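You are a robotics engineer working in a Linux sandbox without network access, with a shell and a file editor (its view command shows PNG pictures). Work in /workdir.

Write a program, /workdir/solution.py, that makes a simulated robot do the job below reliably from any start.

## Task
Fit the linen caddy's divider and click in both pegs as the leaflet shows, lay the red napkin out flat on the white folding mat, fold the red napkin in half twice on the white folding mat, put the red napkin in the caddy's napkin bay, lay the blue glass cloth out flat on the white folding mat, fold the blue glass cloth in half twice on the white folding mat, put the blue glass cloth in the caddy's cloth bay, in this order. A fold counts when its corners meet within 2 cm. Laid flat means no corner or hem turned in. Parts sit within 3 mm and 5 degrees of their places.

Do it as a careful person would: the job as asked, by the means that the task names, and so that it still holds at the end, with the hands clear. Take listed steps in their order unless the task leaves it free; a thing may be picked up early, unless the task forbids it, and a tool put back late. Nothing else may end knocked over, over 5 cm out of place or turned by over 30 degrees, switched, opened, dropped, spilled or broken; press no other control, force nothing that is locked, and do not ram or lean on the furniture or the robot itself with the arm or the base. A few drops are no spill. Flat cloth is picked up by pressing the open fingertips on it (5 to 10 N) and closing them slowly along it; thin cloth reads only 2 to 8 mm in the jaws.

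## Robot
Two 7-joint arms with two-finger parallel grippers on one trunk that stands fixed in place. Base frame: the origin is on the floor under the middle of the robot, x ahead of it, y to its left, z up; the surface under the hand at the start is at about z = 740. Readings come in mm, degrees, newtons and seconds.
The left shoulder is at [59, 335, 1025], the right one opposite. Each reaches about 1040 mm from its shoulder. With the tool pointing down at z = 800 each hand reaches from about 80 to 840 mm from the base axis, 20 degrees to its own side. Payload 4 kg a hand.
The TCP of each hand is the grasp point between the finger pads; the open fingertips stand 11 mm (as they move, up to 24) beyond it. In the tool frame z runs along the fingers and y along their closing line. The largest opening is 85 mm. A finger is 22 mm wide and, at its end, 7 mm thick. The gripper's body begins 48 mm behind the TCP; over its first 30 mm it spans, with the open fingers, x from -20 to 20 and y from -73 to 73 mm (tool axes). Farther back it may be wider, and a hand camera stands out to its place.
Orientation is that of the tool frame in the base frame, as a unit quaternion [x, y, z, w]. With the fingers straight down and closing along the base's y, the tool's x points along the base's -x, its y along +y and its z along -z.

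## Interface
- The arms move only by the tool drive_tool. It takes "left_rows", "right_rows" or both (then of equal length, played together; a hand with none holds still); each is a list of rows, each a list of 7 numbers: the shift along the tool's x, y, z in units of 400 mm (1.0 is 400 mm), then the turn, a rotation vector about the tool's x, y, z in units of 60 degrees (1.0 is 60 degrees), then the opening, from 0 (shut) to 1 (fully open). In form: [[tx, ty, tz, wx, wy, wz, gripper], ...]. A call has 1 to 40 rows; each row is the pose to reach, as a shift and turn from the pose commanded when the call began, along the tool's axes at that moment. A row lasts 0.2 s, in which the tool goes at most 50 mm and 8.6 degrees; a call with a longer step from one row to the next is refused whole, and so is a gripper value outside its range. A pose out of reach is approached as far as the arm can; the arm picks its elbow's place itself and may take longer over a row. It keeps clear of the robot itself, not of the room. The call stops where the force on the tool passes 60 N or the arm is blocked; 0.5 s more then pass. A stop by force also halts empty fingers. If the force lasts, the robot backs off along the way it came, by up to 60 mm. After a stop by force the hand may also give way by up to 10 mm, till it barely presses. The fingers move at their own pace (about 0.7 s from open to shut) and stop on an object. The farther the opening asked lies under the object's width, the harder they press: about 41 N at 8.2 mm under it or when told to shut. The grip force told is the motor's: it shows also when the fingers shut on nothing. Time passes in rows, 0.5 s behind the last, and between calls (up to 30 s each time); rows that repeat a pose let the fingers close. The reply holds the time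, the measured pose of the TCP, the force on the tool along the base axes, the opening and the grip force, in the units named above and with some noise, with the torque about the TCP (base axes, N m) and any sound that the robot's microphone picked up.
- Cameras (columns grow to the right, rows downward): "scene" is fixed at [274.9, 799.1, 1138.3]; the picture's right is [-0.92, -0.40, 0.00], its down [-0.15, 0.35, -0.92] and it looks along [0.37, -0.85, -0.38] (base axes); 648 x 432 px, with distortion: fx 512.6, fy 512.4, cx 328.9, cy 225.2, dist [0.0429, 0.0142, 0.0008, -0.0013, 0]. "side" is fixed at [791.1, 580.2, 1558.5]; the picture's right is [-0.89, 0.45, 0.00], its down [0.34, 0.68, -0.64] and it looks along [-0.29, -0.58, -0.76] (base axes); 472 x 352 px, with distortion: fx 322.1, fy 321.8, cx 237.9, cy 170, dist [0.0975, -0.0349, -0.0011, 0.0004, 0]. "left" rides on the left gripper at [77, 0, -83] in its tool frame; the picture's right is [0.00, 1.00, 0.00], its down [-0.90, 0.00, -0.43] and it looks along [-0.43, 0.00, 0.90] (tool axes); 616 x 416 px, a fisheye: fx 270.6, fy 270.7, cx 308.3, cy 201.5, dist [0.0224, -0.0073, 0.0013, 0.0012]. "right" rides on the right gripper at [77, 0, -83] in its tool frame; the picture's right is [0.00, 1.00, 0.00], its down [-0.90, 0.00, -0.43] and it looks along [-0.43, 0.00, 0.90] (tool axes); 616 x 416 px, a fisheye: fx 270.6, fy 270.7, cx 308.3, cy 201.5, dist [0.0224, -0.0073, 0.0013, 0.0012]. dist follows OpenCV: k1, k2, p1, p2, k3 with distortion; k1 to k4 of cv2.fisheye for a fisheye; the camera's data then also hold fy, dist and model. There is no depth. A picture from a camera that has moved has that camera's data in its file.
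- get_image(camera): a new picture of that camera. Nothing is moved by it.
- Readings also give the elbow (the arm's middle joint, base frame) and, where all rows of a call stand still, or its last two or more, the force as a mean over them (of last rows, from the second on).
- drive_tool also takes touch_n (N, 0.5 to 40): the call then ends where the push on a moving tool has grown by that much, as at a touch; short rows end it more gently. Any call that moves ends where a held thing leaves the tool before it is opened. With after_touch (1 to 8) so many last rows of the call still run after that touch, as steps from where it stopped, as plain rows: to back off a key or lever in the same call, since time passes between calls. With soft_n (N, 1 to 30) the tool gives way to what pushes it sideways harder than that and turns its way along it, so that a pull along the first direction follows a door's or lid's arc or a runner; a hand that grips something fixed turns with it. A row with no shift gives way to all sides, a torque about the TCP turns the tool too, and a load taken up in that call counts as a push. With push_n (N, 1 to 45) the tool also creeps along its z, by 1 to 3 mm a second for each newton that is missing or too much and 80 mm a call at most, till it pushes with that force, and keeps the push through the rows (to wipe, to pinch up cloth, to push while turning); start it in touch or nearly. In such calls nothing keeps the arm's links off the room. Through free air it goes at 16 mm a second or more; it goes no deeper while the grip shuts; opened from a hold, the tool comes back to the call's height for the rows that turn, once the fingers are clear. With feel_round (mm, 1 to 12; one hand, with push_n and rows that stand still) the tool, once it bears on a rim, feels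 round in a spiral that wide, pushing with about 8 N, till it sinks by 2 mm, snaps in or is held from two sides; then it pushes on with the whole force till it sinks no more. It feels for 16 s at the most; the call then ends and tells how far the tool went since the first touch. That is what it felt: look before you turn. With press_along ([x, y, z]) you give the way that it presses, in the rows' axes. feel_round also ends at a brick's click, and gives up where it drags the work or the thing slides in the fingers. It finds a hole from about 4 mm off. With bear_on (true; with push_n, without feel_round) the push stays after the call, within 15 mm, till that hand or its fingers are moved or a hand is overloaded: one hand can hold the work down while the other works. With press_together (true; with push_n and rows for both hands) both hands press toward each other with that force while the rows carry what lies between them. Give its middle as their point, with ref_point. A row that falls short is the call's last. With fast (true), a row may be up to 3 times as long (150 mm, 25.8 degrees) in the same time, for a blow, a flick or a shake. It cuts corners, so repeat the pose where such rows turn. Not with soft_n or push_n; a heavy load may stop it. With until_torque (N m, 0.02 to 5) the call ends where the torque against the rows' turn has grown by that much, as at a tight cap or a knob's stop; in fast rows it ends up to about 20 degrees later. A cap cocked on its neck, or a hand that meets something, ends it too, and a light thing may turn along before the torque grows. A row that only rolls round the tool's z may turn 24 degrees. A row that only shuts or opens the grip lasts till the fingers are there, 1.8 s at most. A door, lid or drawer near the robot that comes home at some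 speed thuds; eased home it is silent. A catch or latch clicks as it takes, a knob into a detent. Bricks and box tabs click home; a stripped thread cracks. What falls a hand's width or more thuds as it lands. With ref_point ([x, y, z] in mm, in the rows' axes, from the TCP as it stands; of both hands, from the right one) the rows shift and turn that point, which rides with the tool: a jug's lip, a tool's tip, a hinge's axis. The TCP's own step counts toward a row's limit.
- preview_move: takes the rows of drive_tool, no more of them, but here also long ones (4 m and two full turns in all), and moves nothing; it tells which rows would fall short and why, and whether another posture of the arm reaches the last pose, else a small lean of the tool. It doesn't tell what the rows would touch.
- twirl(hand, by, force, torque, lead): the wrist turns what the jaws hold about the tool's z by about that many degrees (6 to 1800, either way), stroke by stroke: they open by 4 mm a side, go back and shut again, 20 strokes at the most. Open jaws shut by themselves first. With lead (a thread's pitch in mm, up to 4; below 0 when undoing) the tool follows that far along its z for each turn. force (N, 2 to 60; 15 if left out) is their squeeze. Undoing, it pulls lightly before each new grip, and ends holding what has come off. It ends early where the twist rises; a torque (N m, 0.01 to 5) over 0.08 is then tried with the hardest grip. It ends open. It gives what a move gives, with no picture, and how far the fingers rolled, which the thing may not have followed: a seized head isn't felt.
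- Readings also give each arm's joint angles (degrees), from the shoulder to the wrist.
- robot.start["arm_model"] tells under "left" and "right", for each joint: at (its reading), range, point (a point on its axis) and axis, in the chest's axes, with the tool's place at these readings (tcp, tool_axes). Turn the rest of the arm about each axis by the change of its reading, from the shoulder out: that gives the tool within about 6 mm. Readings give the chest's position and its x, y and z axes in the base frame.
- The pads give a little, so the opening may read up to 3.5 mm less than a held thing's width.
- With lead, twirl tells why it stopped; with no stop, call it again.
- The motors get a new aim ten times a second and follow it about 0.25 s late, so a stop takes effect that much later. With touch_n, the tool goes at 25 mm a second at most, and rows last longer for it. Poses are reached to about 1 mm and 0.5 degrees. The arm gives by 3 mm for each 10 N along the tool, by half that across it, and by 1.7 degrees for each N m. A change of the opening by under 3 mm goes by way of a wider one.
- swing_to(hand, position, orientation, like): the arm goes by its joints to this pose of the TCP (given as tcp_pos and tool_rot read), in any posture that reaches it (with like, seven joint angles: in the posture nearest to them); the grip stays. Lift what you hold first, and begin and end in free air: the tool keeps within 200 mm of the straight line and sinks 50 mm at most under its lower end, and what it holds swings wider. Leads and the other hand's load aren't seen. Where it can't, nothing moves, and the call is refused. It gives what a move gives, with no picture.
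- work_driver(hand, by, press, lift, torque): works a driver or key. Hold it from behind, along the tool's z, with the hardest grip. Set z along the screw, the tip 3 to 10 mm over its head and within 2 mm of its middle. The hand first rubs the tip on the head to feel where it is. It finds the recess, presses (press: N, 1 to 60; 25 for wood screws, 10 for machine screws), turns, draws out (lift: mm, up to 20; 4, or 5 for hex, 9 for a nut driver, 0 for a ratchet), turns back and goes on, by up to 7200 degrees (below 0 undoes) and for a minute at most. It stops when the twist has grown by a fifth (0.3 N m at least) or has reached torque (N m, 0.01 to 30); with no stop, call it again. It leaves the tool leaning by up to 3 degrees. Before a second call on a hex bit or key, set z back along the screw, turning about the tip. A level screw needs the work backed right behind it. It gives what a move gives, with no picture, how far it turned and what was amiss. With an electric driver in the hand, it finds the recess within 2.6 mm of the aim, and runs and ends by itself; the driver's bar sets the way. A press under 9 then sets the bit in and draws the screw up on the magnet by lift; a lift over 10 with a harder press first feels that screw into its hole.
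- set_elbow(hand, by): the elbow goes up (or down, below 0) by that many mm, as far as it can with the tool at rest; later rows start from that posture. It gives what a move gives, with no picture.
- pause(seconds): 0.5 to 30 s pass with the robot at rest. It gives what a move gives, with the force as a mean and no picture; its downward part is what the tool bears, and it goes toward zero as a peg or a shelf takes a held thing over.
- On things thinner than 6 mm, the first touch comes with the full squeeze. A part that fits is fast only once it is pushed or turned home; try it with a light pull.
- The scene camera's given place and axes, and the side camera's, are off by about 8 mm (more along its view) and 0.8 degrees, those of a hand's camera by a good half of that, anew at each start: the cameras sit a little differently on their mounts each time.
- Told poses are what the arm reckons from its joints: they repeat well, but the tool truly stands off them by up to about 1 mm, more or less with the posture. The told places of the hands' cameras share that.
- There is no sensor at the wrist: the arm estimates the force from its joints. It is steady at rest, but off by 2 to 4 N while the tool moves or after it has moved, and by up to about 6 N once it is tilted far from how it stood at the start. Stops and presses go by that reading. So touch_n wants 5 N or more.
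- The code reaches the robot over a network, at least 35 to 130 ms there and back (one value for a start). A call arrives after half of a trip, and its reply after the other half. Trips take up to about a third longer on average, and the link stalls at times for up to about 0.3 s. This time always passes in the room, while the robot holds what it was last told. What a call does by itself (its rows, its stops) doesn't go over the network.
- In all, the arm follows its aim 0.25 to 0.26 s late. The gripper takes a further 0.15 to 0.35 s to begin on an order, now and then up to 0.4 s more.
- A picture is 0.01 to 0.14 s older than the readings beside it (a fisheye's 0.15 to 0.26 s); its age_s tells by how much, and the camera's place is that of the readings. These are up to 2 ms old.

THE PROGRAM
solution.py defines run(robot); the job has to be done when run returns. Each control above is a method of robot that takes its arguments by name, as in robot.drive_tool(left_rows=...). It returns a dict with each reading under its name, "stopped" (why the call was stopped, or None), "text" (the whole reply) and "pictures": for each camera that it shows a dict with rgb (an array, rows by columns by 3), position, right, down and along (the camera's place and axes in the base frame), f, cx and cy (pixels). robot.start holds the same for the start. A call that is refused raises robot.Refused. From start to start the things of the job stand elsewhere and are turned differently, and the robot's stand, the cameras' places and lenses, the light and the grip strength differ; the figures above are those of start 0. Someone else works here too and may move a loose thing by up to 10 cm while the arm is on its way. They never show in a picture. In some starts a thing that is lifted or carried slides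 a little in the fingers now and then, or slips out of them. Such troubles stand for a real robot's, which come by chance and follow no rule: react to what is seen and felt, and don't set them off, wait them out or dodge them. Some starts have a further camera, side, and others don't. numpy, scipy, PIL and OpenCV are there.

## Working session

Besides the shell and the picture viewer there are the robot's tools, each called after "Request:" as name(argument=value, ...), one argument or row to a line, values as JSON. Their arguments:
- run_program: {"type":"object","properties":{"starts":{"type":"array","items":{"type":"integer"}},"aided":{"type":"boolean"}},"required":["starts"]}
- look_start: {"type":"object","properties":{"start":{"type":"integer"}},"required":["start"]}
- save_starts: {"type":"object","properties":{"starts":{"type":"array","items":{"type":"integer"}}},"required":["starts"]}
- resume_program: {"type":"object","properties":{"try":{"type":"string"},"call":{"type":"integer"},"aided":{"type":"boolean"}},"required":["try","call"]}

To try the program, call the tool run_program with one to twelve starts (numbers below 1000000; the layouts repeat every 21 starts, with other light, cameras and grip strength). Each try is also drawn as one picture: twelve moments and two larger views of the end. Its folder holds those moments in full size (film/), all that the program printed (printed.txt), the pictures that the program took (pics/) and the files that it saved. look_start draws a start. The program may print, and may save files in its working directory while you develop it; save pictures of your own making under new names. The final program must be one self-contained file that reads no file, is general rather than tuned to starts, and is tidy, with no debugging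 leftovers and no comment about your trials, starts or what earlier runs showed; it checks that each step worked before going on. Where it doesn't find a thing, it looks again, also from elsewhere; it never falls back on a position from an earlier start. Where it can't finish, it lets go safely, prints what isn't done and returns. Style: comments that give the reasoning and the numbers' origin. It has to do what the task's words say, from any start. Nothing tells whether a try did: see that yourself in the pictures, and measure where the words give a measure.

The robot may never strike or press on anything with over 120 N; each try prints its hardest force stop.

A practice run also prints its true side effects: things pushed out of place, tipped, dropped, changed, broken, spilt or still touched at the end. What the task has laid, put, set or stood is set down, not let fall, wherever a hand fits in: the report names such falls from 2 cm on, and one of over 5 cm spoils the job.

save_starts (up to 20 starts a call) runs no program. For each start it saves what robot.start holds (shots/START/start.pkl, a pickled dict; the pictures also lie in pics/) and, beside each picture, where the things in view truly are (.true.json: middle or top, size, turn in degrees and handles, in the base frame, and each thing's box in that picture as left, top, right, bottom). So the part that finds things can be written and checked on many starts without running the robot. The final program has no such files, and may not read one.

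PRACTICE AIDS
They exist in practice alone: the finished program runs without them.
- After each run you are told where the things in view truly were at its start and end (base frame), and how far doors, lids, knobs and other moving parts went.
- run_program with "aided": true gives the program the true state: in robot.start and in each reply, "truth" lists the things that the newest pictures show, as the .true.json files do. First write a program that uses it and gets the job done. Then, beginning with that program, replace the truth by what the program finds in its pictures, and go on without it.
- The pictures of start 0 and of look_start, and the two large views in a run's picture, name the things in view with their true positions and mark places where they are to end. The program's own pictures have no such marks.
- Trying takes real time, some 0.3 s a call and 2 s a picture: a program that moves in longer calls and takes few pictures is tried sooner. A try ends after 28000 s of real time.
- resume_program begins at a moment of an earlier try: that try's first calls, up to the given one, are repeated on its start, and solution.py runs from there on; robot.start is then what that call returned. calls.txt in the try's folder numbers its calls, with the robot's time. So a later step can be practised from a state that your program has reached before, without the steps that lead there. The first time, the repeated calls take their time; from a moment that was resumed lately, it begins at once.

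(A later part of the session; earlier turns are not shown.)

```bash
cd /workdir; cat src/75_hands.py src/85_fold.py
```

```text
# ---------------------------------------------------------------- handling cloth

# A point of a hand's course. `tips` are places for the fingertips' lowest point, all with the same
# tool axes. The fingers close along `way`. `pitch` puts the wrist ahead along the way and `roll` to
# the left of it; each degree that reach takes from the pitch costs `firm`.
Station = collections.namedtuple('Station', 'tips way pitch firm opening roll care', defaults=(0, 0, 0))
# A pinch: the outer finger lands `outside` an edge and the inner one `width` mm farther `inward`.
# Of that width the outer finger covers `sweep`. It is lower by `drop`, which lets it scrape the mat.
# A leaning fingertip scrapes with one corner only, so each square degree of lean costs `care`.
Grip = collections.namedtuple('Grip', 'edge inward width outside sweep drop care')

WIPE = 38.0
LEANS = np.arange(-44, 45, 4.0)


def edge_grip(bench, edge, inward, width, outside=6, drop=2.2):
    """A pinch on the cloth's edge. The wider it is, the better it holds and the more it kinks the cloth.

    The inner finger holds the cloth still and the outer one sweeps, but only as far as the mat's
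    edge if it lands beside the mat: it would catch on that step."""
    steps = np.arange(0, width + 1, 2.0)
    ends = edge + (steps[:, None, None] - outside) * inward + np.outer([-11, 11], np.cross(UP, inward))
    inside = (MAT_HALF - np.abs((ends - bench.mat) @ bench.mat_axes)[..., :2]).min(2).max(1)
    catches = inside[0] < 2 and inside.max() > -2
    return Grip(edge, inward, width, outside, steps[np.argmax(inside > -4)] if catches else width, drop,
                np.interp(width, (44, 52), (0.15, 0.03)))


def anchor(grip):
    """Where the fingers meet."""
    return grip.edge + (grip.sweep - grip.outside) * grip.inward


def pinch_station(bench, grip):
    outer, inner = (grip.edge + (along - grip.outside) * grip.inward for along in (0, grip.width))
    drop = grip.drop + bench.floor(inner) - bench.floor(outer)
    return Station([at((outer + inner) / 2, bench.floor(outer))], grip.inward, -np.degrees(drop / grip.width), 4, grip.width, 0, grip.care)


def release_station(tips, way, pitch=15, wipe=WIPE):
    """Pinched cloth stands upright in the jaws; pitched ahead, it falls forward when they open."""
    return Station([tips, tips + wipe * way], way, pitch, 0.6, 16)


def hand_options(bench, hand, course, facing, liked):
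    """For each lean about the closing line that the hand may grip with: its cost and the poses along a course.

    `liked` is the lean of a grip that is already made."""
    arm, every = bench.bot.arm[hand], np.arange(len(LEANS))
    gripping = LEANS if liked is None else np.full(len(LEANS), liked)
    total, chosen, wound = (0.4 * np.abs(gripping) + course[0].care * gripping ** 2) * (liked is None), [], None
    for tips, way, pitch, firm, opening, roll, _ in course:
        # Only in free air may the hand roll otherwise than wished.
        changes, rolls = grid(np.arange(-60, 61, 5) if firm < 1 else [0],
                              roll + np.arange(-45, 46, 15) if firm < 0.3 else [roll]).T
        axes = turn(np.cross(UP, way), pitch + changes) @ tool(bearing(way) + 90 * facing, LEANS[:, None] - facing * rolls)
        offsets = -TIP * axes[..., 2] + (np.abs(axes[..., 2, :2]) @ [11, opening / 2 + 4])[..., None] * UP
        cost = firm * np.abs(changes) + 0.12 * np.abs(rolls - roll)
        for point in tips:
            cost = cost + np.interp(arm.slack(point + offsets, axes), (-300, 6, 60), (900, 1, 0))
            if point[2] < CADDY_FLOOR + 70:
                cost = cost + 8 * np.maximum(4 - clearance(point + offsets, axes, opening, bench.obstacles()), 0)
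        # A change of lean twists the cloth in the jaws, and the last joint can't pass from one of its ends to the other.
        twist = np.abs(LEANS - gripping[:, None])[..., None]
        cost = cost + (1e3 * twist if firm >= 1 else firm * (0.2 * twist + 0.012 * twist ** 2))
        last_joint = arm.wrist(tips[0] + offsets, axes)[3]
        cost = cost + np.interp(np.abs(last_joint), (110, 135, 160), (0, 2, 15))
        if wound is not None:
            cost = cost + np.maximum(np.abs(last_joint - wound[:, None, None]) - 100, 0)
        if not chosen and liked is not None:
            cost = cost + 1e3 * (every[:, None] != every)[..., None]
        best = np.unravel_index(cost.reshape(len(LEANS), -1).argmin(1), last_joint.shape)
        total, wound = total + cost[(every, *best)], last_joint[best]
        chosen.append([(tips[0] + offset, rot, None) for offset, rot in zip(offsets[best], axes[best])])
    return list(zip(total, zip(*chosen)))


def plan(bench, courses, facings=None, leans=None):
    """The cheapest poses along one or two hands' courses that keep the arms apart, and their cost.

    A facing is 1 for the camera left of the way and -1 for right."""
    options = [sorted((option for facing in ((1, -1) if facings is None else facings[hand])
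                       for option in hand_options(bench, hand, course, facing, leans[hand] if leans else None)),
                      key=lambda option: option[0])[:20] for hand, course in courses.items()]
    for choice in sorted(itertools.product(*options), key=lambda choice: sum(cost for cost, _ in choice)):
        poses = {hand: list(option[1]) for hand, option in zip(courses, choice)}
        if len(poses) == 1 or all(bench.bot.gap(*pair) > 28 for pair in zip(poses['left'], poses['right'])):
            return sum(cost for cost, _ in choice), poses
    return np.inf, None


def lean_of(axes):
    return np.degrees(np.arcsin(axes[2, 0]))


def facing_of(axes, way):
    return 1 if np.cross(way, axes[:, 0])[2] > 0 else -1


def facing_away(grips):
    """Facings that keep two hands' cameras on their outer sides."""
    middle = np.mean([anchor(grip) for grip in grips.values()], 0)
    return {h: (1 if np.cross(grip.inward, anchor(grip) - middle)[2] > 0 else -1,) for h, grip in grips.items()}


def hover(bench, grips, poses):
    """Go above the first poses of the courses, and tell whether the robot finds all of them in reach."""
    bot = bench.bot
    for hand in set(HANDS) - set(grips):
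        bench.alone(HANDS[hand == 'left'])
    # Hands that work side by side turn into their poses farther apart.
    middle = np.mean([poses[h][0][0] for h in grips], 0)
    aside = {h: unit(poses[h][0][0] - middle) * max(110 - length(poses[h][0][0] - middle), 0) for h in grips}
    bot.travel({h: (poses[h][0][0] + aside[h] + 60 * UP, poses[h][0][1], grip.width) for h, grip in grips.items()})
    bot.go({h: [(poses[h][0][0] + 35 * UP, None, None)] for h in grips}, step=30, rest=1)
    bot.raise_elbows(grips)
    joints(bench, 'hover')  #DEV
    return bot.reaches(poses)


def first_in_reach(bench, options):
    """Hover for the cheapest of (cost, grips, poses, ...) that the robot can carry out, and return it."""
    for option in sorted(options, key=lambda option: option[0])[:4]:
        if option[0] < 150 and hover(bench, *option[1:3]):
            return option
    raise Setback('the arms would not reach')


def pinch(bench, grips, poses, tries=3):
    """Press the open fingertips down and close them slowly, then lift a little to see that they hold."""
    bot = bench.bot
    for attempt in range(tries):
        # A miss has pushed the edge in, so the next try is wider on that side.
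        widths = {h: min(grip.width + P['wider'] * attempt, bot.FULL) for h, grip in grips.items()}
        sweeps = {h: (2 * grip.sweep / grip.width - 1) * grip.inward for h, grip in grips.items()}
        bot.go({h: [(poses[h][0][0] + 0.4 * (widths[h] - grip.width) * sweeps[h] + rise * UP, poses[h][0][1], widths[h])
                    for rise in (22, 22, 22, 4)[0 if attempt else 2:]] for h, grip in grips.items()}, step=30, rest=1)
        first = dict(widths)  #DEV
        for _ in range(3):
            # A row that only shuts would last till the fingers are there, hence the 0.3 mm to and fro.
            widths = {h: bot.opening(h) for h in grips}
            shares = np.r_[0, 0, np.linspace(0, 1, 3 + int(max(widths.values()) / 5)), 1]
            if not bot.drive({h: [(bot.place(h) + 0.42 * widths[h] * share * sweeps[h] + 0.3 * (k % 2) * grip.inward,
                                   bot.axes(h), widths[h] * (1 - share)) for k, share in enumerate(shares)]
                              for h, grip in grips.items()}, push_n=P['press'])['stopped']:
                break
        # The first 4 mm only take the push off, which lets the jaws finish closing.
        bot.drive({h: [(bot.place(h) + rise * UP + (rise - 4) / 2 * sweeps[h], bot.axes(h), 0) for rise in (4, 5, 12, 19, 19)] for h in grips})
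        print('  pinched', [(h[0], 'W%d' % first[h], 'lean%d' % lean_of(bot.axes(h)), bot.opening(h)) for h in grips], in_jaws(bench, grips))  #DEV
        grips = {h: grip for h, grip in grips.items() if not bot.holding(h, 1.15)}
        if not grips:
            return
    raise Setback('the fingers missed the cloth')


def room_ahead(bench, place, axes, opening, way, wanted):
    """How much of a wanted way a hand can go before it comes within 3 mm of the caddy or the holder."""
    steps = np.arange(0, wanted + 1, 2.0)
    blocked = clearance(place + steps[:, None] * way, axes, opening, bench.obstacles()) < 3
    return steps[max(blocked.argmax() - 1, 0)] if blocked.any() else wanted


def release(bench, ways, wipe=WIPE):
    """Open while moving on, so that the rear finger stays behind the cloth and then strokes it down."""
    bot = bench.bot
    starts = {h: bot.place(h) for h in ways}
    room = {h: room_ahead(bench, starts[h], bot.axes(h), 16, way, wipe) for h, way in ways.items()}
    bot.drive({h: [(starts[h] + min(ahead, room[h]) * way, bot.axes(h), 16) for ahead in (0, 1, 3, 5, 6, 6)] for h, way in ways.items()})
    bot.go({h: [(starts[h] + room[h] * way + rise * UP, None, None) for rise in (0, 30)] for h, way in ways.items()}, step=12)


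def lay_hem(bench, ways):
    """Let go of a hem that stands in the jaws, and turn it down.

    The rear finger follows the hem's own arc: a level stroke would drag the cloth along."""
    bot = bench.bot
    starts = {h: bot.place(h) for h in ways}
    room = {h: room_ahead(bench, starts[h] - 3 * UP, bot.axes(h), 14, way, 24) for h, way in ways.items()}
    arc = (0, 0), (1, 0), (3, 0), (5, 0), (5, 0), (5, 7), (5, 14), (12, 13), (18, 9), (22, 3), (24, -2), (24, -3), (24, -3), (24, 8), (24, 35)
    print('  room', room)  #DEV
    bot.drive({h: [(starts[h] + min(ahead, room[h]) * way + rise * UP, bot.axes(h), 14) for ahead, rise in arc] for h, way in ways.items()})


def smoothing_station(bench, pin, outward, pitch):
    return Station([at(pin + along * outward, bench.floor(pin) + 1.5) for along in (4, 35)], outward, -pitch, 4, 70, 0, 0.03)


def smooth(bench, pins, pitch=1.2):
    """Hold the cloth down with one finger and sweep the other one outward over it, by opening the jaws.

    That turns down what stands up, opens what is turned in on top and draws out ridges, all without
    shifting the cloth. `pins` lists (where the holding finger goes, the way outward); two hands
    work at a time where they can."""
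    bot, pins = bench.bot, list(pins)

    def pose(hand, opening, rise):
        station, axes = stations[hand], poses[hand][0][1]
        across = axes[:, 1] * np.sign(axes[:, 1] @ station.way)
        return (station.tips[0] + (opening / 2 - 4) * across - finger_reach(opening) * axes[:, 2]
                + (11 * abs(axes[2, 0]) + rise) * UP, axes)

    while pins:
        options = []
        for shares in [{h: 0} for h in HANDS] + [dict(zip(HANDS, pair)) for k in range(1, len(pins)) for pair in ((0, k), (k, 0))]:
            if len(shares) == 1 or (pins[shares['left']][0] - pins[shares['right']][0])[1] > 120:
                stations = {h: smoothing_station(bench, *pins[k], pitch) for h, k in shares.items()}
                cost, poses = plan(bench, {h: [station] for h, station in stations.items()})
                options.append((cost - 12 * len(shares), shares, stations, poses))
        cost, shares, stations, poses = min(options, key=lambda option: option[0])
        pins = [pin for k, pin in enumerate(pins) if k not in shares.values()]
        if cost > 60:
            print('  smooth skipped', round(cost))  #DEV
            continue
        bot.travel({h: (*pose(h, 8, 30), 8) if h in shares else bot.parked(h) for h in HANDS}, level=830)
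        bot.go({h: [(*pose(h, 8, 4), 8)] for h in shares}, step=25, rest=1)
        # The fingers begin a row later than the arm, so they are told a row earlier.
        openings = np.r_[8, 8, 8, np.linspace(8, 70, 13), 70, 70]
        bot.drive({h: [(*pose(h, before, 4 - 0.3 * (k % 2)), opening) for k, (before, opening) in enumerate(zip(openings, openings[1:]))]
                   for h in shares}, push_n=P['ironF'])
        print('  smoothed', round(cost), [(h[0], 'lean%d' % lean_of(bot.axes(h)), 'z%.1f' % (bot.place(h) - pose(h, 70, 0)[0])[2], bot.opening(h), bot.force(h).round().tolist()) for h in shares], bot.state['stopped'] or '')  #DEV
        bot.go({h: [(bot.place(h) + 30 * UP, None, None)] for h in shares}, step=25)


def drag(bench, hand):
    """Let the cloth hang from one hand and lay it out toward the right, so that a corner trails on the mat."""
    bot = bench.bot
    start, end = bench.on_mat(10, 135), bench.on_mat(P['drag_x'], -215)
    way = unit(end - start)
    # The longest hang is the diagonal, 420 mm.
    course = [Station([start + (end - start) * share + rise * UP], way, 10, 0.1)
              for share, rise in ((0, 420), (0.05, 330), (0.45, 150), (0.86, 45))]
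    poses = plan(bench, {hand: course + [release_station(end + 6 * UP, way, 25)]}, leans={hand: 0})[1][hand]
    bot.travel({hand: poses[0]}, rest=2, level=1020)
    bot.raise_elbows([hand])
    bot.go({hand: poses[1:]}, step=35)
    head = bot.tips(hand)
    release(bench, {hand: way})
    return head, way


def put_down(bench):
    """After a setback: lay down whatever cloth is still held, and lift the hands clear."""
    bot = bench.bot
    high = [h for h in HANDS if bot.holding(h) and bot.tips(h)[2] > CADDY_RIM + 30]
    try:
        if len(high) == 2:
            # The plain way for two hands: ahead and down as far as they get, without turning.
            shift = bench.on_mat(110, -20, MAT_TOP + 25) - (bot.tips('left') + bot.tips('right')) / 2
            bot.drive({h: bot.between(bot.pose(h), (bot.place(h) + shift, bot.axes(h), 0), 16) for h in HANDS})
            high = [h for h in HANDS if bot.tips(h)[2] > CADDY_RIM + 30][-1:]
        free = [h for h in HANDS if h not in high]
        bot.go({h: [(None, None, max(bot.asked[h], 25))] for h in free}, rest=3)
        bot.travel({h: bot.parked(h) for h in free})
        for hand in high:
            drag(bench, hand)
    except Setback as trouble:
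        print('  put_down:', trouble)  #DEV
        for hand in HANDS:
            if bot.holding(hand):
                place, axes, _ = bot.pose(hand)
                level = CADDY_RIM + 60 if clearance(at(place, MAT_TOP + 45), axes, 30, bench.obstacles()) < 5 else MAT_TOP + 45
                bot.drive({hand: bot.between(bot.pose(hand), (at(place, level), axes, 0), 14)})
            bot.drive({hand: [(bot.place(hand) + rise * UP, bot.axes(hand), 40) for rise in (0, 0, 0, 30, 60)]})


# ---------------------------------------------------------------- folding

HEM = 21.0  # so much of a pinched hem stands upright in the jaws


def hem_grip(bench, outline, corner, beside, along, width, drop):
    """A pinch on the edge between two corners, `along` mm from the first."""
    way = unit(beside - corner)
    inward = np.cross(UP, way) * np.sign(np.cross(UP, way) @ (outline.middle - corner))
    offsets = outline.rim - corner - along * way
    # The outer finger has to clear whatever sticks out most across its width.
    near = (length(np.cross(offsets, inward)) < 12) & (length(offsets) < 40)
    edge = corner + along * way + min(offsets[near] @ inward, default=0) * inward
    grips = [edge_grip(bench, edge, inward, width - spare, 10 - spare, drop) for spare in (0, 2, 4)]
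    return next((grip for grip in grips if grip.sweep == grip.width), grips[0])


def folding_course(bench, grip, moved, goals, level):
    """Carry a pinch over to its mirror image, in which the edge `moved` lies on the edge `goals`.

    Both edges are pairs of corners, and it is the first ones that have to meet."""
    old, new = unit(moved[1] - moved[0]), unit(goals[1] - goals[0])
    mirror = np.outer(new, old) + np.outer(np.cross(new, UP), np.cross(UP, old))
    start, way = at(anchor(grip), MAT_TOP), -mirror @ grip.inward
    end = at(goals[0] + mirror @ (grip.edge + (HEM + P['short']) * grip.inward - moved[0]), MAT_TOP + level)
    swing = wrap(bearing(way) - bearing(grip.inward))
    # The arc stays a tenth inside the half circle about the crease, so the lower half isn't lifted.
    arc = [Station([start + (end - start) * s + np.sin(np.pi * s) ** 0.8 * 0.45 * length(end - start) * UP],
                   turn(UP, s * swing) @ grip.inward, -3, 0.29) for s in np.arange(1, 8) / 8]
    return [pinch_station(bench, grip)] + arc + [Station([end, end + 24 * way], way, -3, 0.6, 14)]


def end_of(corners, way, first):
    """The two corners that lie farthest along a way; of these the one farthest along `first` leads."""
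    return sorted(sorted(corners, key=lambda corner: corner @ way)[2:], key=lambda corner: -corner @ first)


def halved(outline, way):
    """The outline that a fold along this way should leave."""
    moved, goals = (end_of(outline.corners()[0], sign * way, np.cross(UP, way)) for sign in (-1, 1))
    ring = goals + [(goals[k] + moved[k]) / 2 for k in (1, 0)]
    return Outline(np.concatenate([np.linspace(ring[k - 1], ring[k], 100, endpoint=False) for k in range(4)]), True)


def fold_options(bench, outline, way, opened=None):
    """The ways to share a fold between the hands, as (cost, grips, poses, courses, way).

    For the second fold, `opened` points from the first crease to the open side."""
    first, second = np.cross(UP, way) if opened is None else opened, opened is not None
    moved, goals = (end_of(outline.corners()[0], sign * way, first) for sign in (-1, 1))
    grips = [hem_grip(bench, outline, *moved[::order], *values) for order, values in zip((1, -1), P['second'] if second else [P['first']] * 2)]
    if second:
        # The hands are too wide to stand upright this close. Beside the crease, one layer brings the other along.
        grips[1] = grips[1]._replace(care=0.01)
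    courses = [folding_course(bench, grip, moved[::order], goals[::order], P['level2'] if second else P['level1']) for grip, order in zip(grips, (1, -1))]
    options = []
    for hands in itertools.permutations(HANDS):
        taken, own = dict(zip(hands, grips)), dict(zip(hands, courses))
        if (taken['left'].edge - taken['right'].edge)[1] > -60:
            cost, poses = plan(bench, own, facing_away(taken) if second else None)
            # A fold needs the whole sweep, to catch every layer and to keep the cloth in its place.
            options.append((cost + 30 * sum(grip.sweep < grip.width for grip in grips), taken, poses, own, way))
    return options


def packet_grips(bench, outline, first, second):
    """The pinches that would hold a packet's four corners together; these lie toward both `first` and `second`."""
    corners = outline.corners()[0]
    if P['stow'] == 'diag':  #DEV
        corner = outline.rim[np.argmax(outline.rim @ (first + second))]  #DEV
        return [edge_grip(bench, corner, unit(outline.middle - corner), P['stowW'], 10, P['stowdrop'])]  #DEV
    return [hem_grip(bench, outline, *end_of(corners, one, other), P['stowalong'], P['stowW'], P['stowdrop']) for one, other in ((first, second), (second, first))]


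def second_folds(bench, outline, opened):
    """The options for a strip, each with the cost of taking up its packet afterwards."""
    options = []
    for way in (sign * np.cross(UP, opened) for sign in (1, -1)):
        later = min(plan(bench, {'left': [pinch_station(bench, grip)]})[0] for grip in packet_grips(bench, halved(outline, way), opened, way))
        options += [(cost + later, *rest) for cost, *rest in fold_options(bench, outline, way, opened)]
    return options


def first_folds(bench, outline):
    """The options for a flat cloth, each with a share of the cost of what follows it."""
    options = []
    for way in (*bench.mat_axes.T[:2], *-bench.mat_axes.T[:2]):
        later = min(option[0] for option in second_folds(bench, halved(outline, way), way))
        options += [(cost + later, *rest) for cost, *rest in fold_options(bench, outline, way)]
    return options


def fold(bench, options):
    """Carry out the cheapest option of fold_options(). Returns its way."""
    bot = bench.bot
    print('  fold options', [(np.round(o[0]).item(), ''.join(h[0] for h in o[1]), round(bearing(o[4]))) for o in sorted(options, key=lambda o: o[0])[:4]])  #DEV
    _, grips, poses, courses, way = first_in_reach(bench, options)
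    mark(bench, 'fold', list(grips.values()), [g.sweep for g in grips.values()])  #DEV
    layers(bench, grips, way)  #DEV
    pinch(bench, grips, poses)
    jaw_pictures(bench, list(grips)[:1], 'fold')  #DEV
    bot.go({h: poses[h][1:] for h in grips}, step=25, rest=1)
    print('  over pitch %s lean %s' % ([round(np.degrees(np.arcsin(-bot.axes(h)[:, 2] @ courses[h][-1].way))) for h in grips], [round(lean_of(bot.axes(h))) for h in grips]), in_jaws(bench, grips))  #DEV
    lay_hem(bench, {h: course[-1].way for h, course in courses.items()})
    return way


def stow(bench, colour, outline, first, second):
    """Take the packet by its four corners, which keeps them together, and draw it over a wall into its bay."""
    bot, caddy, options = bench.bot, bench.caddy, []
    for grip, quarter in itertools.product(packet_grips(bench, outline, first, second), range(4)):
        offset = at(grip.edge + HEM * grip.inward - outline.middle, 0)
        outward = unit(offset)
        hang = length(outline.rim - anchor(grip)).max() + 10
        closing = heading(bearing(caddy.x) + 90 * quarter + 45 * (P['stow'] == 'diag'))
        swing = wrap(bearing(closing) - bearing(grip.inward))
        way = turn(UP, swing) @ outward
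        # The packet goes toward the wall behind it, which leaves the fingers room to turn the hems down.
        end = caddy.bay(colour) + turn(UP, swing) @ offset + 10 * closing
        course = [Station([end - back * way + rise * UP], closing, 0, 0.2) for back, rise in (
            (hang - 5, hang + 65), (hang - 10, hang + 10), (hang - 60, hang - 40), (70, 75), (25, 30))]
        course.append(Station([end + P['level2'] * UP, end + P['level2'] * UP - 15 * closing], closing, 8, 0.5, 14))
        lift = [pinch_station(bench, grip)] + [Station([at(anchor(grip) - back * outward, MAT_TOP + rise)], grip.inward, 0, 0.2)
                                               for back, rise in ((20, 80), (90, hang + 75))]
        lift.append(Station([(lift[-1].tips[0] + course[0].tips[0]) / 2], turn(UP, swing / 2) @ grip.inward, 0, 0.1))
        cost, poses = plan(bench, {'left': lift + course})
        # Behind the bay there should be plain walls, not the divider or a peg.
        cost += 15 * max(0, -way @ caddy.y) + 15 * max(0, way @ unit(caddy.bay(colour) - caddy.middle)) + 0.03 * abs(swing)
        options.append((cost + 30 * (grip.sweep < grip.width), {'left': grip}, poses, -closing))
    print('  stow options', [(np.round(o[0]).item(), round(bearing(o[1]['left'].inward)), round(bearing(o[3]))) for o in sorted(options, key=lambda o: o[0])[:4]])  #DEV
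    _, grips, poses, way = first_in_reach(bench, options)
    mark(bench, 'stow', list(grips.values()), [g.sweep for g in grips.values()])  #DEV
    pinch(bench, grips, poses)
    jaw_pictures(bench, ['left'], 'stow')  #DEV
    bot.go({'left': poses['left'][1:5]}, step=25, rest=2)
    print('  above', in_jaws(bench, grips), bot.opening('left'))  #DEV
    bot.go({'left': poses['left'][5:]}, step=18, rest=1)
    print('  down', in_jaws(bench, grips))  #DEV
    lay_hem(bench, {'left': way})


def do_cloth(bench, colour, outline=None):
    bench.colour = colour  #DEV
    outline = outline or lay_flat(bench, colour, bench.on_mat(0, -350))
    checkpoint(bench, 'flat')  #DEV
    first = fold(bench, first_folds(bench, outline))
    outline = see_cloth(bench, colour, bench.mat)
    report(bench, 'ONCE', outline)  #DEV
    if P['fsmooth']:
        corners = outline.corners()[0]
        ends = end_of(corners, first, np.cross(UP, first))
        ways = [unit(unit(a - b) + first) for a, b in (ends, ends[::-1])]
        smooth(bench, [(corner - 62 * way, way) for corner, way in zip(ends, ways)], 3)
        outline = see_cloth(bench, colour, bench.mat)
        report(bench, 'ONCE', outline)  #DEV
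    for k, corner in enumerate(end_of(outline.corners()[0], first, np.cross(UP, first))): close_up(bench, corner, 'once%d' % k)  #DEV
    second = fold(bench, second_folds(bench, outline, first))
    outline = see_cloth(bench, colour, outline.middle)
    report(bench, 'TWICE', outline)  #DEV
    if P['fsmooth']:
        way = unit(first + second)
        smooth(bench, [(end_of(outline.corners()[0], second, first)[0] - 62 * way, way)], 5)
        outline = see_cloth(bench, colour, outline.middle)
        report(bench, 'TWICE', outline)  #DEV
    close_up(bench, end_of(outline.corners()[0], second, first)[0], 'twice')  #DEV
    stow(bench, colour, outline, first, second)
    outline = see_cloth(bench, colour, bench.caddy.bay(colour))
    report(bench, 'STOWED', outline)  #DEV
```

```bash
cd /workdir; cat dev/devhead.py; cat dev/e45.py; cat dev/mk.sh
```

```text
# ---- dev helpers
import time, os, sys, json, pickle
np.set_printoptions(precision=1, suppress=True, linewidth=200)
def show(b,h,tag=''):
    s=b.state; print(tag,h,'t',s['time_s'],'p',s[h+'_tcp_pos'],'F',s[h+'_contact_force'],'o',s[h+'_opening'],'gf',s[h+'_grasp_force'],'q',np.round(s[h+'_joint angles']).astype(int).tolist(), ('STOP '+s['stopped'][:90]) if s['stopped'] else '')
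def truth(b,name):
    for t in b.state.get('truth',[]):
        if t['name']==name: return t
def T(b,N,tag=''):
    t=truth(b,N); print(tag,'t=%.1f'%b.state['time_s'],t and (np.array(t['own_corners']).astype(int).tolist(),t['lies_open'],t['top_z']))
def loadpic(f):
    c={k:(np.array(v) if isinstance(v,list) else v) for k,v in json.load(open(f.replace('.png','.json'))).items()}
    c['rgb']=cv2.imread(f)[...,::-1].copy(); return c
def ortho(c,x0,x1,y0,y1,z,res=1.0):
    xs=np.arange(x1,x0,-res); ys=np.arange(y1,y0,-res); X,Y=np.meshgrid(xs,ys,indexing='ij')
    uv=project(c,np.stack([X,Y,np.full_like(X,z)],-1)).astype(np.float32)
    return cv2.remap(c['rgb'],uv[...,0],uv[...,1],cv2.INTER_CUBIC)
_logf=None
def log(*a):
    global _logf
    if _logf is None: _logf=open('log.txt','w')
    _logf.write(' '.join(str(x) for x in a)+'\n'); _logf.flush()
_print=print
print=log
def tool_of(c):
    F=camera_axes(c); M=np.array([[0,1,0],[-.9,0,-.43],[-.43,0,.9]]).T; M/=np.linalg.norm(M,axis=0); R=F@np.linalg.inv(M); return c['position']-R@[77,0,-83],R
def loadhand(f,err=None,g=85):
    c=loadpic(f); p,R=tool_of(c)
    if err is not None: c=remounted(c,err)
    c['free']=free_pixels(c,p,R,g); return c
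_mounts={}
def tool_at(c,s,h):
    if (s,h) not in _mounts:
        st=pickle.load(open('/workdir/shots/%d/start.pkl'%s,'rb')); c0=st['pictures'][h]; R=Rotation.from_quat(st[h+'_tool_rot']).as_matrix()
        _mounts[s,h]=(R.T@(np.array(c0['position'])-st[h+'_tcp_pos']),R.T@camera_axes(c0),st[h+'_opening'])
    t,M,g=_mounts[s,h]; R=Rotation.from_matrix(camera_axes(c)@np.linalg.inv(M)).as_matrix(); return c['position']-R@t,R,g
def probe(bench,what,tag=''):
    b=bench.bot
    if 'truth' not in b.state: return
    n={'red':'red marker peg','blue':'blue marker peg','divider':'caddy divider'}[what]
    b.picture('scene'); t=truth(b,n); c=truth(b,'linen caddy')
    print('   TRUTH',tag,what,t and (t['centre'],t['yaw'],t['tilt']),'caddy',c and (c['centre'][:2],c['yaw']))
def log(*a,end='\n'):
    global _logf
    if _logf is None: _logf=open('log.txt','w')
    _logf.write(' '.join(str(x) for x in a)+end); _logf.flush()
print=log
_NAMES={'red':'red napkin','blue':'blue glass cloth'}
_n=[0]; _last={}
def cloth_truth(bench):
    t=truth(bench.bot,_NAMES[bench.colour]) if 'truth' in bench.bot.state else None
    return t
def spreads(c):
    d=lambda i,j:int(np.linalg.norm(c[i]-c[j]))
    return [d(0,1),d(1,2),d(2,3),d(3,0),d(0,2),d(1,3)]
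def cloth_probe(bench,tag):
    t=cloth_truth(bench)
    if t:
        c=np.array(t['own_corners']); print('  TRUTH',tag,'t=%.0f'%bench.bot.state['time_s'],(c-at(bench.mat,742)).astype(int).tolist(),'open',t['lies_open'],'top',int(t['top_z'])-742,'d',spreads(c))
def sketch(bench,colour,cam,outline,target):
    _n[0]+=1; bench.colour=colour
    v=TopView(cam,target,260,744,1.0); im=np.ascontiguousarray(v.rgb[::-1,::-1,::-1])
    px=lambda p:(int(round(519-(p[1]-v.origin[1]))),int(round(519-(p[0]-v.origin[0]))))
    t=cloth_truth(bench)
    if outline is not None:
        for p in outline.rim[::3]: cv2.circle(im,px(p),0,(0,255,0),-1)
    if t:
        for k,p in enumerate(t['own_corners']): cv2.circle(im,px(p),4,(0,255,255),1); cv2.putText(im,'%d:%d'%(k,p[2]-742),(px(p)[0]+5,px(p)[1]),0,0.5,(0,0,0),1)
    cv2.putText(im,'%d t%.0f %s'%(_n[0],bench.bot.state['time_s'],t and t['lies_open']),(5,25),0,0.8,(255,0,255),2)
    _last.update(im=im,px=px,name='look%02d.jpg'%_n[0]); cv2.imwrite(_last['name'],im)
    pickle.dump(dict(colour=colour,rim=outline and outline.rim,truth=t,mat=bench.mat,cam={k:x for k,x in cam.items() if k not in ('red','blue','white','grey','light')},tint=bench.eyes.tint[cam['hand']],target=target),open('look%02d.pkl'%_n[0],'wb'))
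    print('LOOK',_n[0],colour,outline and 'area %.2f box %s whole %s'%(outline.area/CLOTH_SIDES[colour].prod(),length(outline.box-np.roll(outline.box,1,0))[:2],outline.whole)); cloth_probe(bench,'')
def mark(bench,tag,grips,odds):
    t=cloth_truth(bench); near=[]
    for g in grips:
        cv2.arrowedLine(_last['im'],_last['px'](g.edge-g.outside*g.inward),_last['px'](g.edge+(g.width-g.outside)*g.inward),(255,0,255),2)
        if t: d=length((np.array(t['own_corners'])-g.edge)[:,:2]); o=np.array(t['own_corners'])[d.argmin()]-g.edge; near.append(('c%d'%d.argmin(),int(o@g.inward),int(o@np.cross(UP,g.inward)),'z%d'%(o[2]+g.edge[2]-742)))
    cv2.putText(_last['im'],tag,(5,510),0,0.7,(255,0,255),2); cv2.imwrite(_last['name'],_last['im'])
    print(' MOVE',tag,np.round(odds,2).tolist(),near)
def checkpoint(bench,tag):
    api=bench.bot.api; ov=bench.overview; al=bench.eyes.album; st=bench.bot.state
    bench.bot.api=None; bench.overview=[]; bench.eyes.album={h:[None]*8 for h in HANDS}; bench.bot.state={k:v for k,v in st.items() if k!='pictures'}
    d={k:v for k,v in bench.__dict__.items() if k not in ('bot','eyes','caddy')}
    pickle.dump(dict(empty=bench.bot.empty,bench=d,caddy=bench.caddy.__dict__,error=bench.eyes.error,tint=bench.eyes.tint,arm_model=st['arm_model']),open('bench.pkl','wb'))
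    bench.bot.api=api; bench.overview=ov; bench.eyes.album=al; bench.bot.state=st
    print('CHECKPOINT',tag,'t',st['time_s'],'real %.0f'%(time.time()-_t0),'cpu %.0f'%time.process_time())
_t0=time.time()
def restored(robot,folder):
    d=pickle.load(open('/workdir/runs/%s/bench.pkl'%folder,'rb')); robot.start.setdefault('arm_model',d['arm_model']); robot.start.setdefault('pictures',{})
    bench=Bench(robot); bench.__dict__.update(d['bench']); bench.caddy=Caddy.__new__(Caddy); bench.caddy.__dict__.update(d['caddy'])
    bench.bot.empty=d.get('empty',bench.bot.empty); bench.eyes.error,bench.eyes.tint=d['error'],d['tint']; bench.eyes.album={h:[None]*8 for h in HANDS}
    return bench
def own(bench): return np.array(cloth_truth(bench)['own_corners'])
def joints(bench,tag=''): print('   q',tag,{h[0]:np.round(bench.bot.state[h+'_joint angles']).astype(int).tolist() for h in HANDS})
def in_jaws(bench,hands):
    t=cloth_truth(bench); out=''
    if t:
        for h in hands:
            d=(np.array(t['own_corners'])-bench.bot.tips(h))@bench.bot.axes(h); o=np.argsort(length(d))
            for k in [o[0]]+[j for j in o[1:] if length(d[j])<45]: out+=' %s:c%d%s'%(h[0],k,(d[k]*[1,1,-1]).round().astype(int).tolist())
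    return out
def START():
    import re
    m=re.search(r'start(\d+)',os.getcwd()); return int(m.group(1)) if m else -1
P=dict(short=2,drag_x=-30,until=260,tipW=32,wider=9,press=12,stow='spine',spineW=46,iron=1.5,ironF=8,beyond=True,first=(50,38,2.2),second=[(50,42,4)],level1=8,level2=12,fsmooth=True)
def defects(bench,corners,gaps):
    t=cloth_truth(bench)
    if t is None or corners is None: return
    out=''
    for k,c in enumerate(np.array(t['own_corners'])):
        j=length((corners-c)[:,:2]).argmin(); u=unit(corners.mean(0)-corners[j]); d=c-corners[j]; m=corners[j]-bench.mat
        out+=' c%d%s%s(in %.0f side %.0f z %.0f gap %.0f)'%(k,'NF'[int(m[0]>0)],'RL'[int(m[1]>0)],d@u,d@np.cross(UP,u),c[2]-742,gaps[j])
    print('  DEFECTS',out,'d',spreads(np.array(t['own_corners']))[:4],'open',t['lies_open'])
def jaw_pictures(bench,hands,tag):
    if 'truth' not in bench.bot.state: return
    for h in hands:
        cam=bench.eyes.look(h); _n.append(0); b=bench.bot
        d=(own(bench)-b.tips(h))@b.axes(h)*[1,1,-1]
        pickle.dump(dict(cam={k:x for k,x in cam.items() if k not in ('red','blue','white','grey','light')},tint=bench.eyes.tint[h],colour=bench.colour,d=d,o=b.opening(h),tag=tag),open('jaw%02d.pkl'%len(_n),'wb'))
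def close_up(bench,point,tag):
    if 'truth' not in bench.bot.state: return
    h='left' if point[1]>bench.mat[1] else 'right'
    try:
        bench.alone(h); cam=bench.eyes.view(h,point,190)
    except Setback: return
    pickle.dump(dict(cam={k:x for k,x in cam.items() if k not in ('red','blue','white','grey','light')},tint=bench.eyes.tint[h],colour=bench.colour,corners=own(bench),point=point),open('close_%s.pkl'%tag,'wb'))
ROUNDS=14
MASKS=[]
def report(bench,tag,outline):
    t=cloth_truth(bench); c,g=outline.corners(); out='%s t=%.0f sides %s'%(tag,bench.bot.state['time_s'],length(c-np.roll(c,1,0)).round().astype(int).tolist())
    if t:
        T=np.array(t['own_corners']); D=length((T[:,None]-T)[...,:2]); Z=(T[:,2]-742).astype(int).tolist()
        if tag=='ONCE':
            pr=min(([(0,1),(3,2)],[(0,3),(1,2)]),key=lambda pr:sum(D[p] for p in pr)); out+=' ERR %s'%[(p,(T[p[1]]-T[p[0]]).round().astype(int).tolist()) for p in pr]
        else: out+=' SPREAD xy %.0f 3d %.0f %s'%(D.max(),length(T[:,None]-T).max(),(T-T.mean(0))[:,:2].round().astype(int).tolist())
        out+=' z %s top %d'%(Z,t['top_z']-742)
    if tag=='STOWED': L=bench.caddy.local(outline.rim)-bench.caddy.local(bench.caddy.bay(bench.colour)); out+=' in bay %s %s'%(L.min(0)[:2].round(),L.max(0)[:2].round())
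    print(out); checkpoint(bench,tag)
P.update(short=2,first=(20,40,2.2),second=[(20,41,3.6),(22,42,3.6)],level1=5,level2=9,stow='hem',stowW=42,stowalong=22,stowdrop=4.5)
_L={}
def layers(bench,grips,way):
    """note which corners a fold moves"""
    t=cloth_truth(bench)
    if not t: return
    c=own(bench); order=np.argsort(c@way)
    if t['lies_open']>0.7:
        _L.clear(); _L['first']=way; _L['pairs']={}
        for h,g in grips.items():
            top=min(order[:2],key=lambda k:length(c[k]-g.edge)); side=np.cross(UP,way); side=side*np.sign(side@(c[top]-c.mean(0)))
            _L['pairs'][h]=(top,max(order[2:],key=lambda k:c[k]@side),side)
    elif 'pairs' in _L:
        _L['second']=way; a,b=sorted(_L['pairs'].values(),key=lambda p:-p[2]@way); _L['stack']=[a[1],a[0],b[0],b[1]]
def report(bench,tag,outline):
    t=cloth_truth(bench); c,g=outline.corners(); out='%s t=%.0f sides %s'%(tag,bench.bot.state['time_s'],length(c-np.roll(c,1,0)).round().astype(int).tolist())
    if t and 'pairs' in _L:
        T=np.array(t['own_corners']); D=length((T[:,None]-T)[...,:2]); Z=(T[:,2]-742).astype(int)
        if tag=='ONCE':
            for h,(a,b,side) in sorted(_L['pairs'].items()): d=T[a]-T[b]; out+=' %s(ahead %.0f in %.0f z %d/%d)'%(h[0],d@_L['first'],-d@side,Z[a],Z[b])
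        elif 'stack' in _L:
            S=_L['stack']; out+=' SPREAD xy %.0f 3d %.0f'%(D.max(),length(T[:,None]-T).max())
            ax=np.array([_L['second'],_L['first']]) if tag=='TWICE' else np.eye(3)[:2]
            out+=' L2-4 %s z %s'%(((T[S[1:]]-T[S[0]])@ax.T).round().astype(int).tolist(),Z[S].tolist())
        out+=' top %d'%(t['top_z']-742)
    if tag=='STOWED': L=bench.caddy.local(outline.rim)-bench.caddy.local(bench.caddy.bay(bench.colour)); out+=' in bay %s %s'%(L.min(0)[:2].round(),L.max(0)[:2].round())
    print(out); checkpoint(bench,tag)
def tuck(point, way, width=54):
    return Grip(at(point, MAT_TOP) - width / 2 * way, way, width, 0, width / 2, 0, 0.01)
def cs(bench, tag):
    T = own(bench) - at(bench.mat, 742); print(' ', tag, 't%.0f' % bench.bot.state['time_s'], T.round().astype(int).tolist(), 'top', int(cloth_truth(bench)['top_z'] - 742), 'd', spreads(T))
def snap(bench, tag, cams=('scene', 'side')):
    for c in cams:
        try: cv2.imwrite('snap_%s_%s.png' % (tag, c), bench.bot.picture(c)['rgb'][..., ::-1])
        except Exception as e: pass
def hang_course(bench, grip, end, way, hang, extra=40, pitch=30):
    start = anchor(grip); top = end - (hang + extra) * way
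    st = lambda p, z, pi=0, firm=0.2: Station([at(p, MAT_TOP + z)], way, pi, firm)
    return [pinch_station(bench, grip), st(start, 60), st(start + 0.3 * (top - start), hang + 5), st(top, hang + 15), st(top + 25 * way, hang - 3, 5),
            st(top + 70 * way, hang - 30, 10), st(end - 45 * way, 45, 20), st(end, 7, pitch, 0.5)]
def let_go(bench, hands, way):
    bot = bench.bot
    bot.drive({h: [(bot.place(h) - back * bot.axes(h)[:, 2], bot.axes(h), 20) for back in (0, 0.3, 0, 0.3, 4, 12, 24, 40)] for h in hands})

def held(tips, camera, pitch_way, pitch):
    axes = turn(np.cross(UP, pitch_way), pitch) @ tool(bearing(camera))
    return tips - TIP * axes[:, 2], axes, None

def try_tuck(bench, h, point, way, W, F, lean=0, slow=1, camera=None):
    bot = bench.bot; axes = tool(bearing(camera), lean); T0 = own(bench)
    place = at(point, MAT_TOP + 4 + 11 * abs(axes[2, 0])) - TIP * axes[:, 2]
    bot.go({h: [(at(bot.place(h), 810), None, W), (at(place, 810), axes, W), (place, axes, W)]}, step=30, rest=1)
    shares = np.r_[0, 0, 0, 0, np.linspace(0, 1, int(slow * (3 + W / 5))), 1]; p = bot.place(h)
    r = bot.drive({h: [(p + 0.3 * (k % 2) * way, axes, W * (1 - s)) for k, s in enumerate(shares)]}, push_n=F); z = bot.tips(h)[2] - 742; o = bot.opening(h); p = bot.place(h)
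    bot.drive({h: [(p + rise * UP, axes, 0) for rise in (4, 8, 14, 20, 20)]})
    print('TUCK W', W, 'F', F, 'lean', lean, 'slow', slow, 'z %.1f' % z, 'o', o, bot.opening(h), 'moved', ((own(bench) - T0) @ way).round().astype(int).tolist(), 'top', int(cloth_truth(bench)['top_z'] - 742), r['stopped'] or '')
    bot.go({h: [(place, None, None)]}, step=10); p = bot.place(h)
    bot.drive({h: [(p + 0.3 * (k % 2) * way, axes, (W + 4) * s) for k, s in enumerate(shares)]}, push_n=F)
    bot.go({h: [(bot.place(h) + 30 * UP, None, None)]}); cs(bench, 'undone')
def run(robot):
    bench = restored(robot, '050_start1504'); bench.colour = 'blue'; bot = bench.bot
    outline = see_cloth(bench, 'blue', bench.mat); cs(bench, 'flat')
    corners = outline.corners()[0]; x, y = bench.mat_axes.T[:2]
    back, front = (end_of(corners, s * x, y) for s in (-1, 1))
    mids = [(a + b) / 2 for a, b in zip(back, front)]; line = unit(mids[0] - mids[1]); way = np.cross(line, UP)
    half = (length(front[0] - back[0]) + length(front[1] - back[1])) / 4 + 4; L = length(mids[0] - mids[1]) + 8; c = np.mean(mids, 0); q = L / 2 - 30; hang = half - 22
    grips = {h: tuck(c + SIDE[h] * q * line, way) for h in HANDS}
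    cost, poses = plan(bench, {h: hang_course(bench, g, bench.mat + 53 * x + SIDE[h] * q * y, x, hang, pitch=30) for h, g in grips.items()}, facing_away(grips)); print('cost', cost)
    hover(bench, grips, poses)
    pinch(bench, grips, poses)
    bot.go({h: poses[h][1:4] for h in HANDS}, step=30, rest=3)
    bot.go({h: poses[h][4:] for h in HANDS}, step=22, rest=1); let_go(bench, HANDS, x); cs(bench, 'once')
    outline = see_cloth(bench, 'blue', bench.mat); checkpoint(bench, 'once')
    bot.travel({'left': (bench.on_mat(0, 0, 850), tool(0), 54), 'right': bot.parked('right')})
    for inside, W, F, lean, slow in ((14, 54, 40, 0, 1), (14, 54, 25, 0, 1), (14, 54, 5, 0, 2), (4, 54, 20, 0, 1), (6, 54, 20, -8, 1), (14, 40, 30, 0, 2), (60, 54, 40, 0, 1), (14, 80, 30, 0, 1)):
        T = own(bench); m = T.mean(0); print('inside', inside)
        try: try_tuck(bench, 'left', m + inside * x, y, W, F, lean, slow, x)
        except Setback as e: print('SETBACK', e)
    see_cloth(bench, 'blue', bench.mat)
#!/bin/bash
# mk.sh experiment.py -> solution.py (library + dev helpers + experiment); also dev/lib.py
cd /workdir
cat src/[1-8]*.py dev/devhead.py > dev/lib.py
[ -n "$1" ] && cat dev/lib.py "$1" > solution.py && python3 -m py_compile solution.py
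exit 0
```

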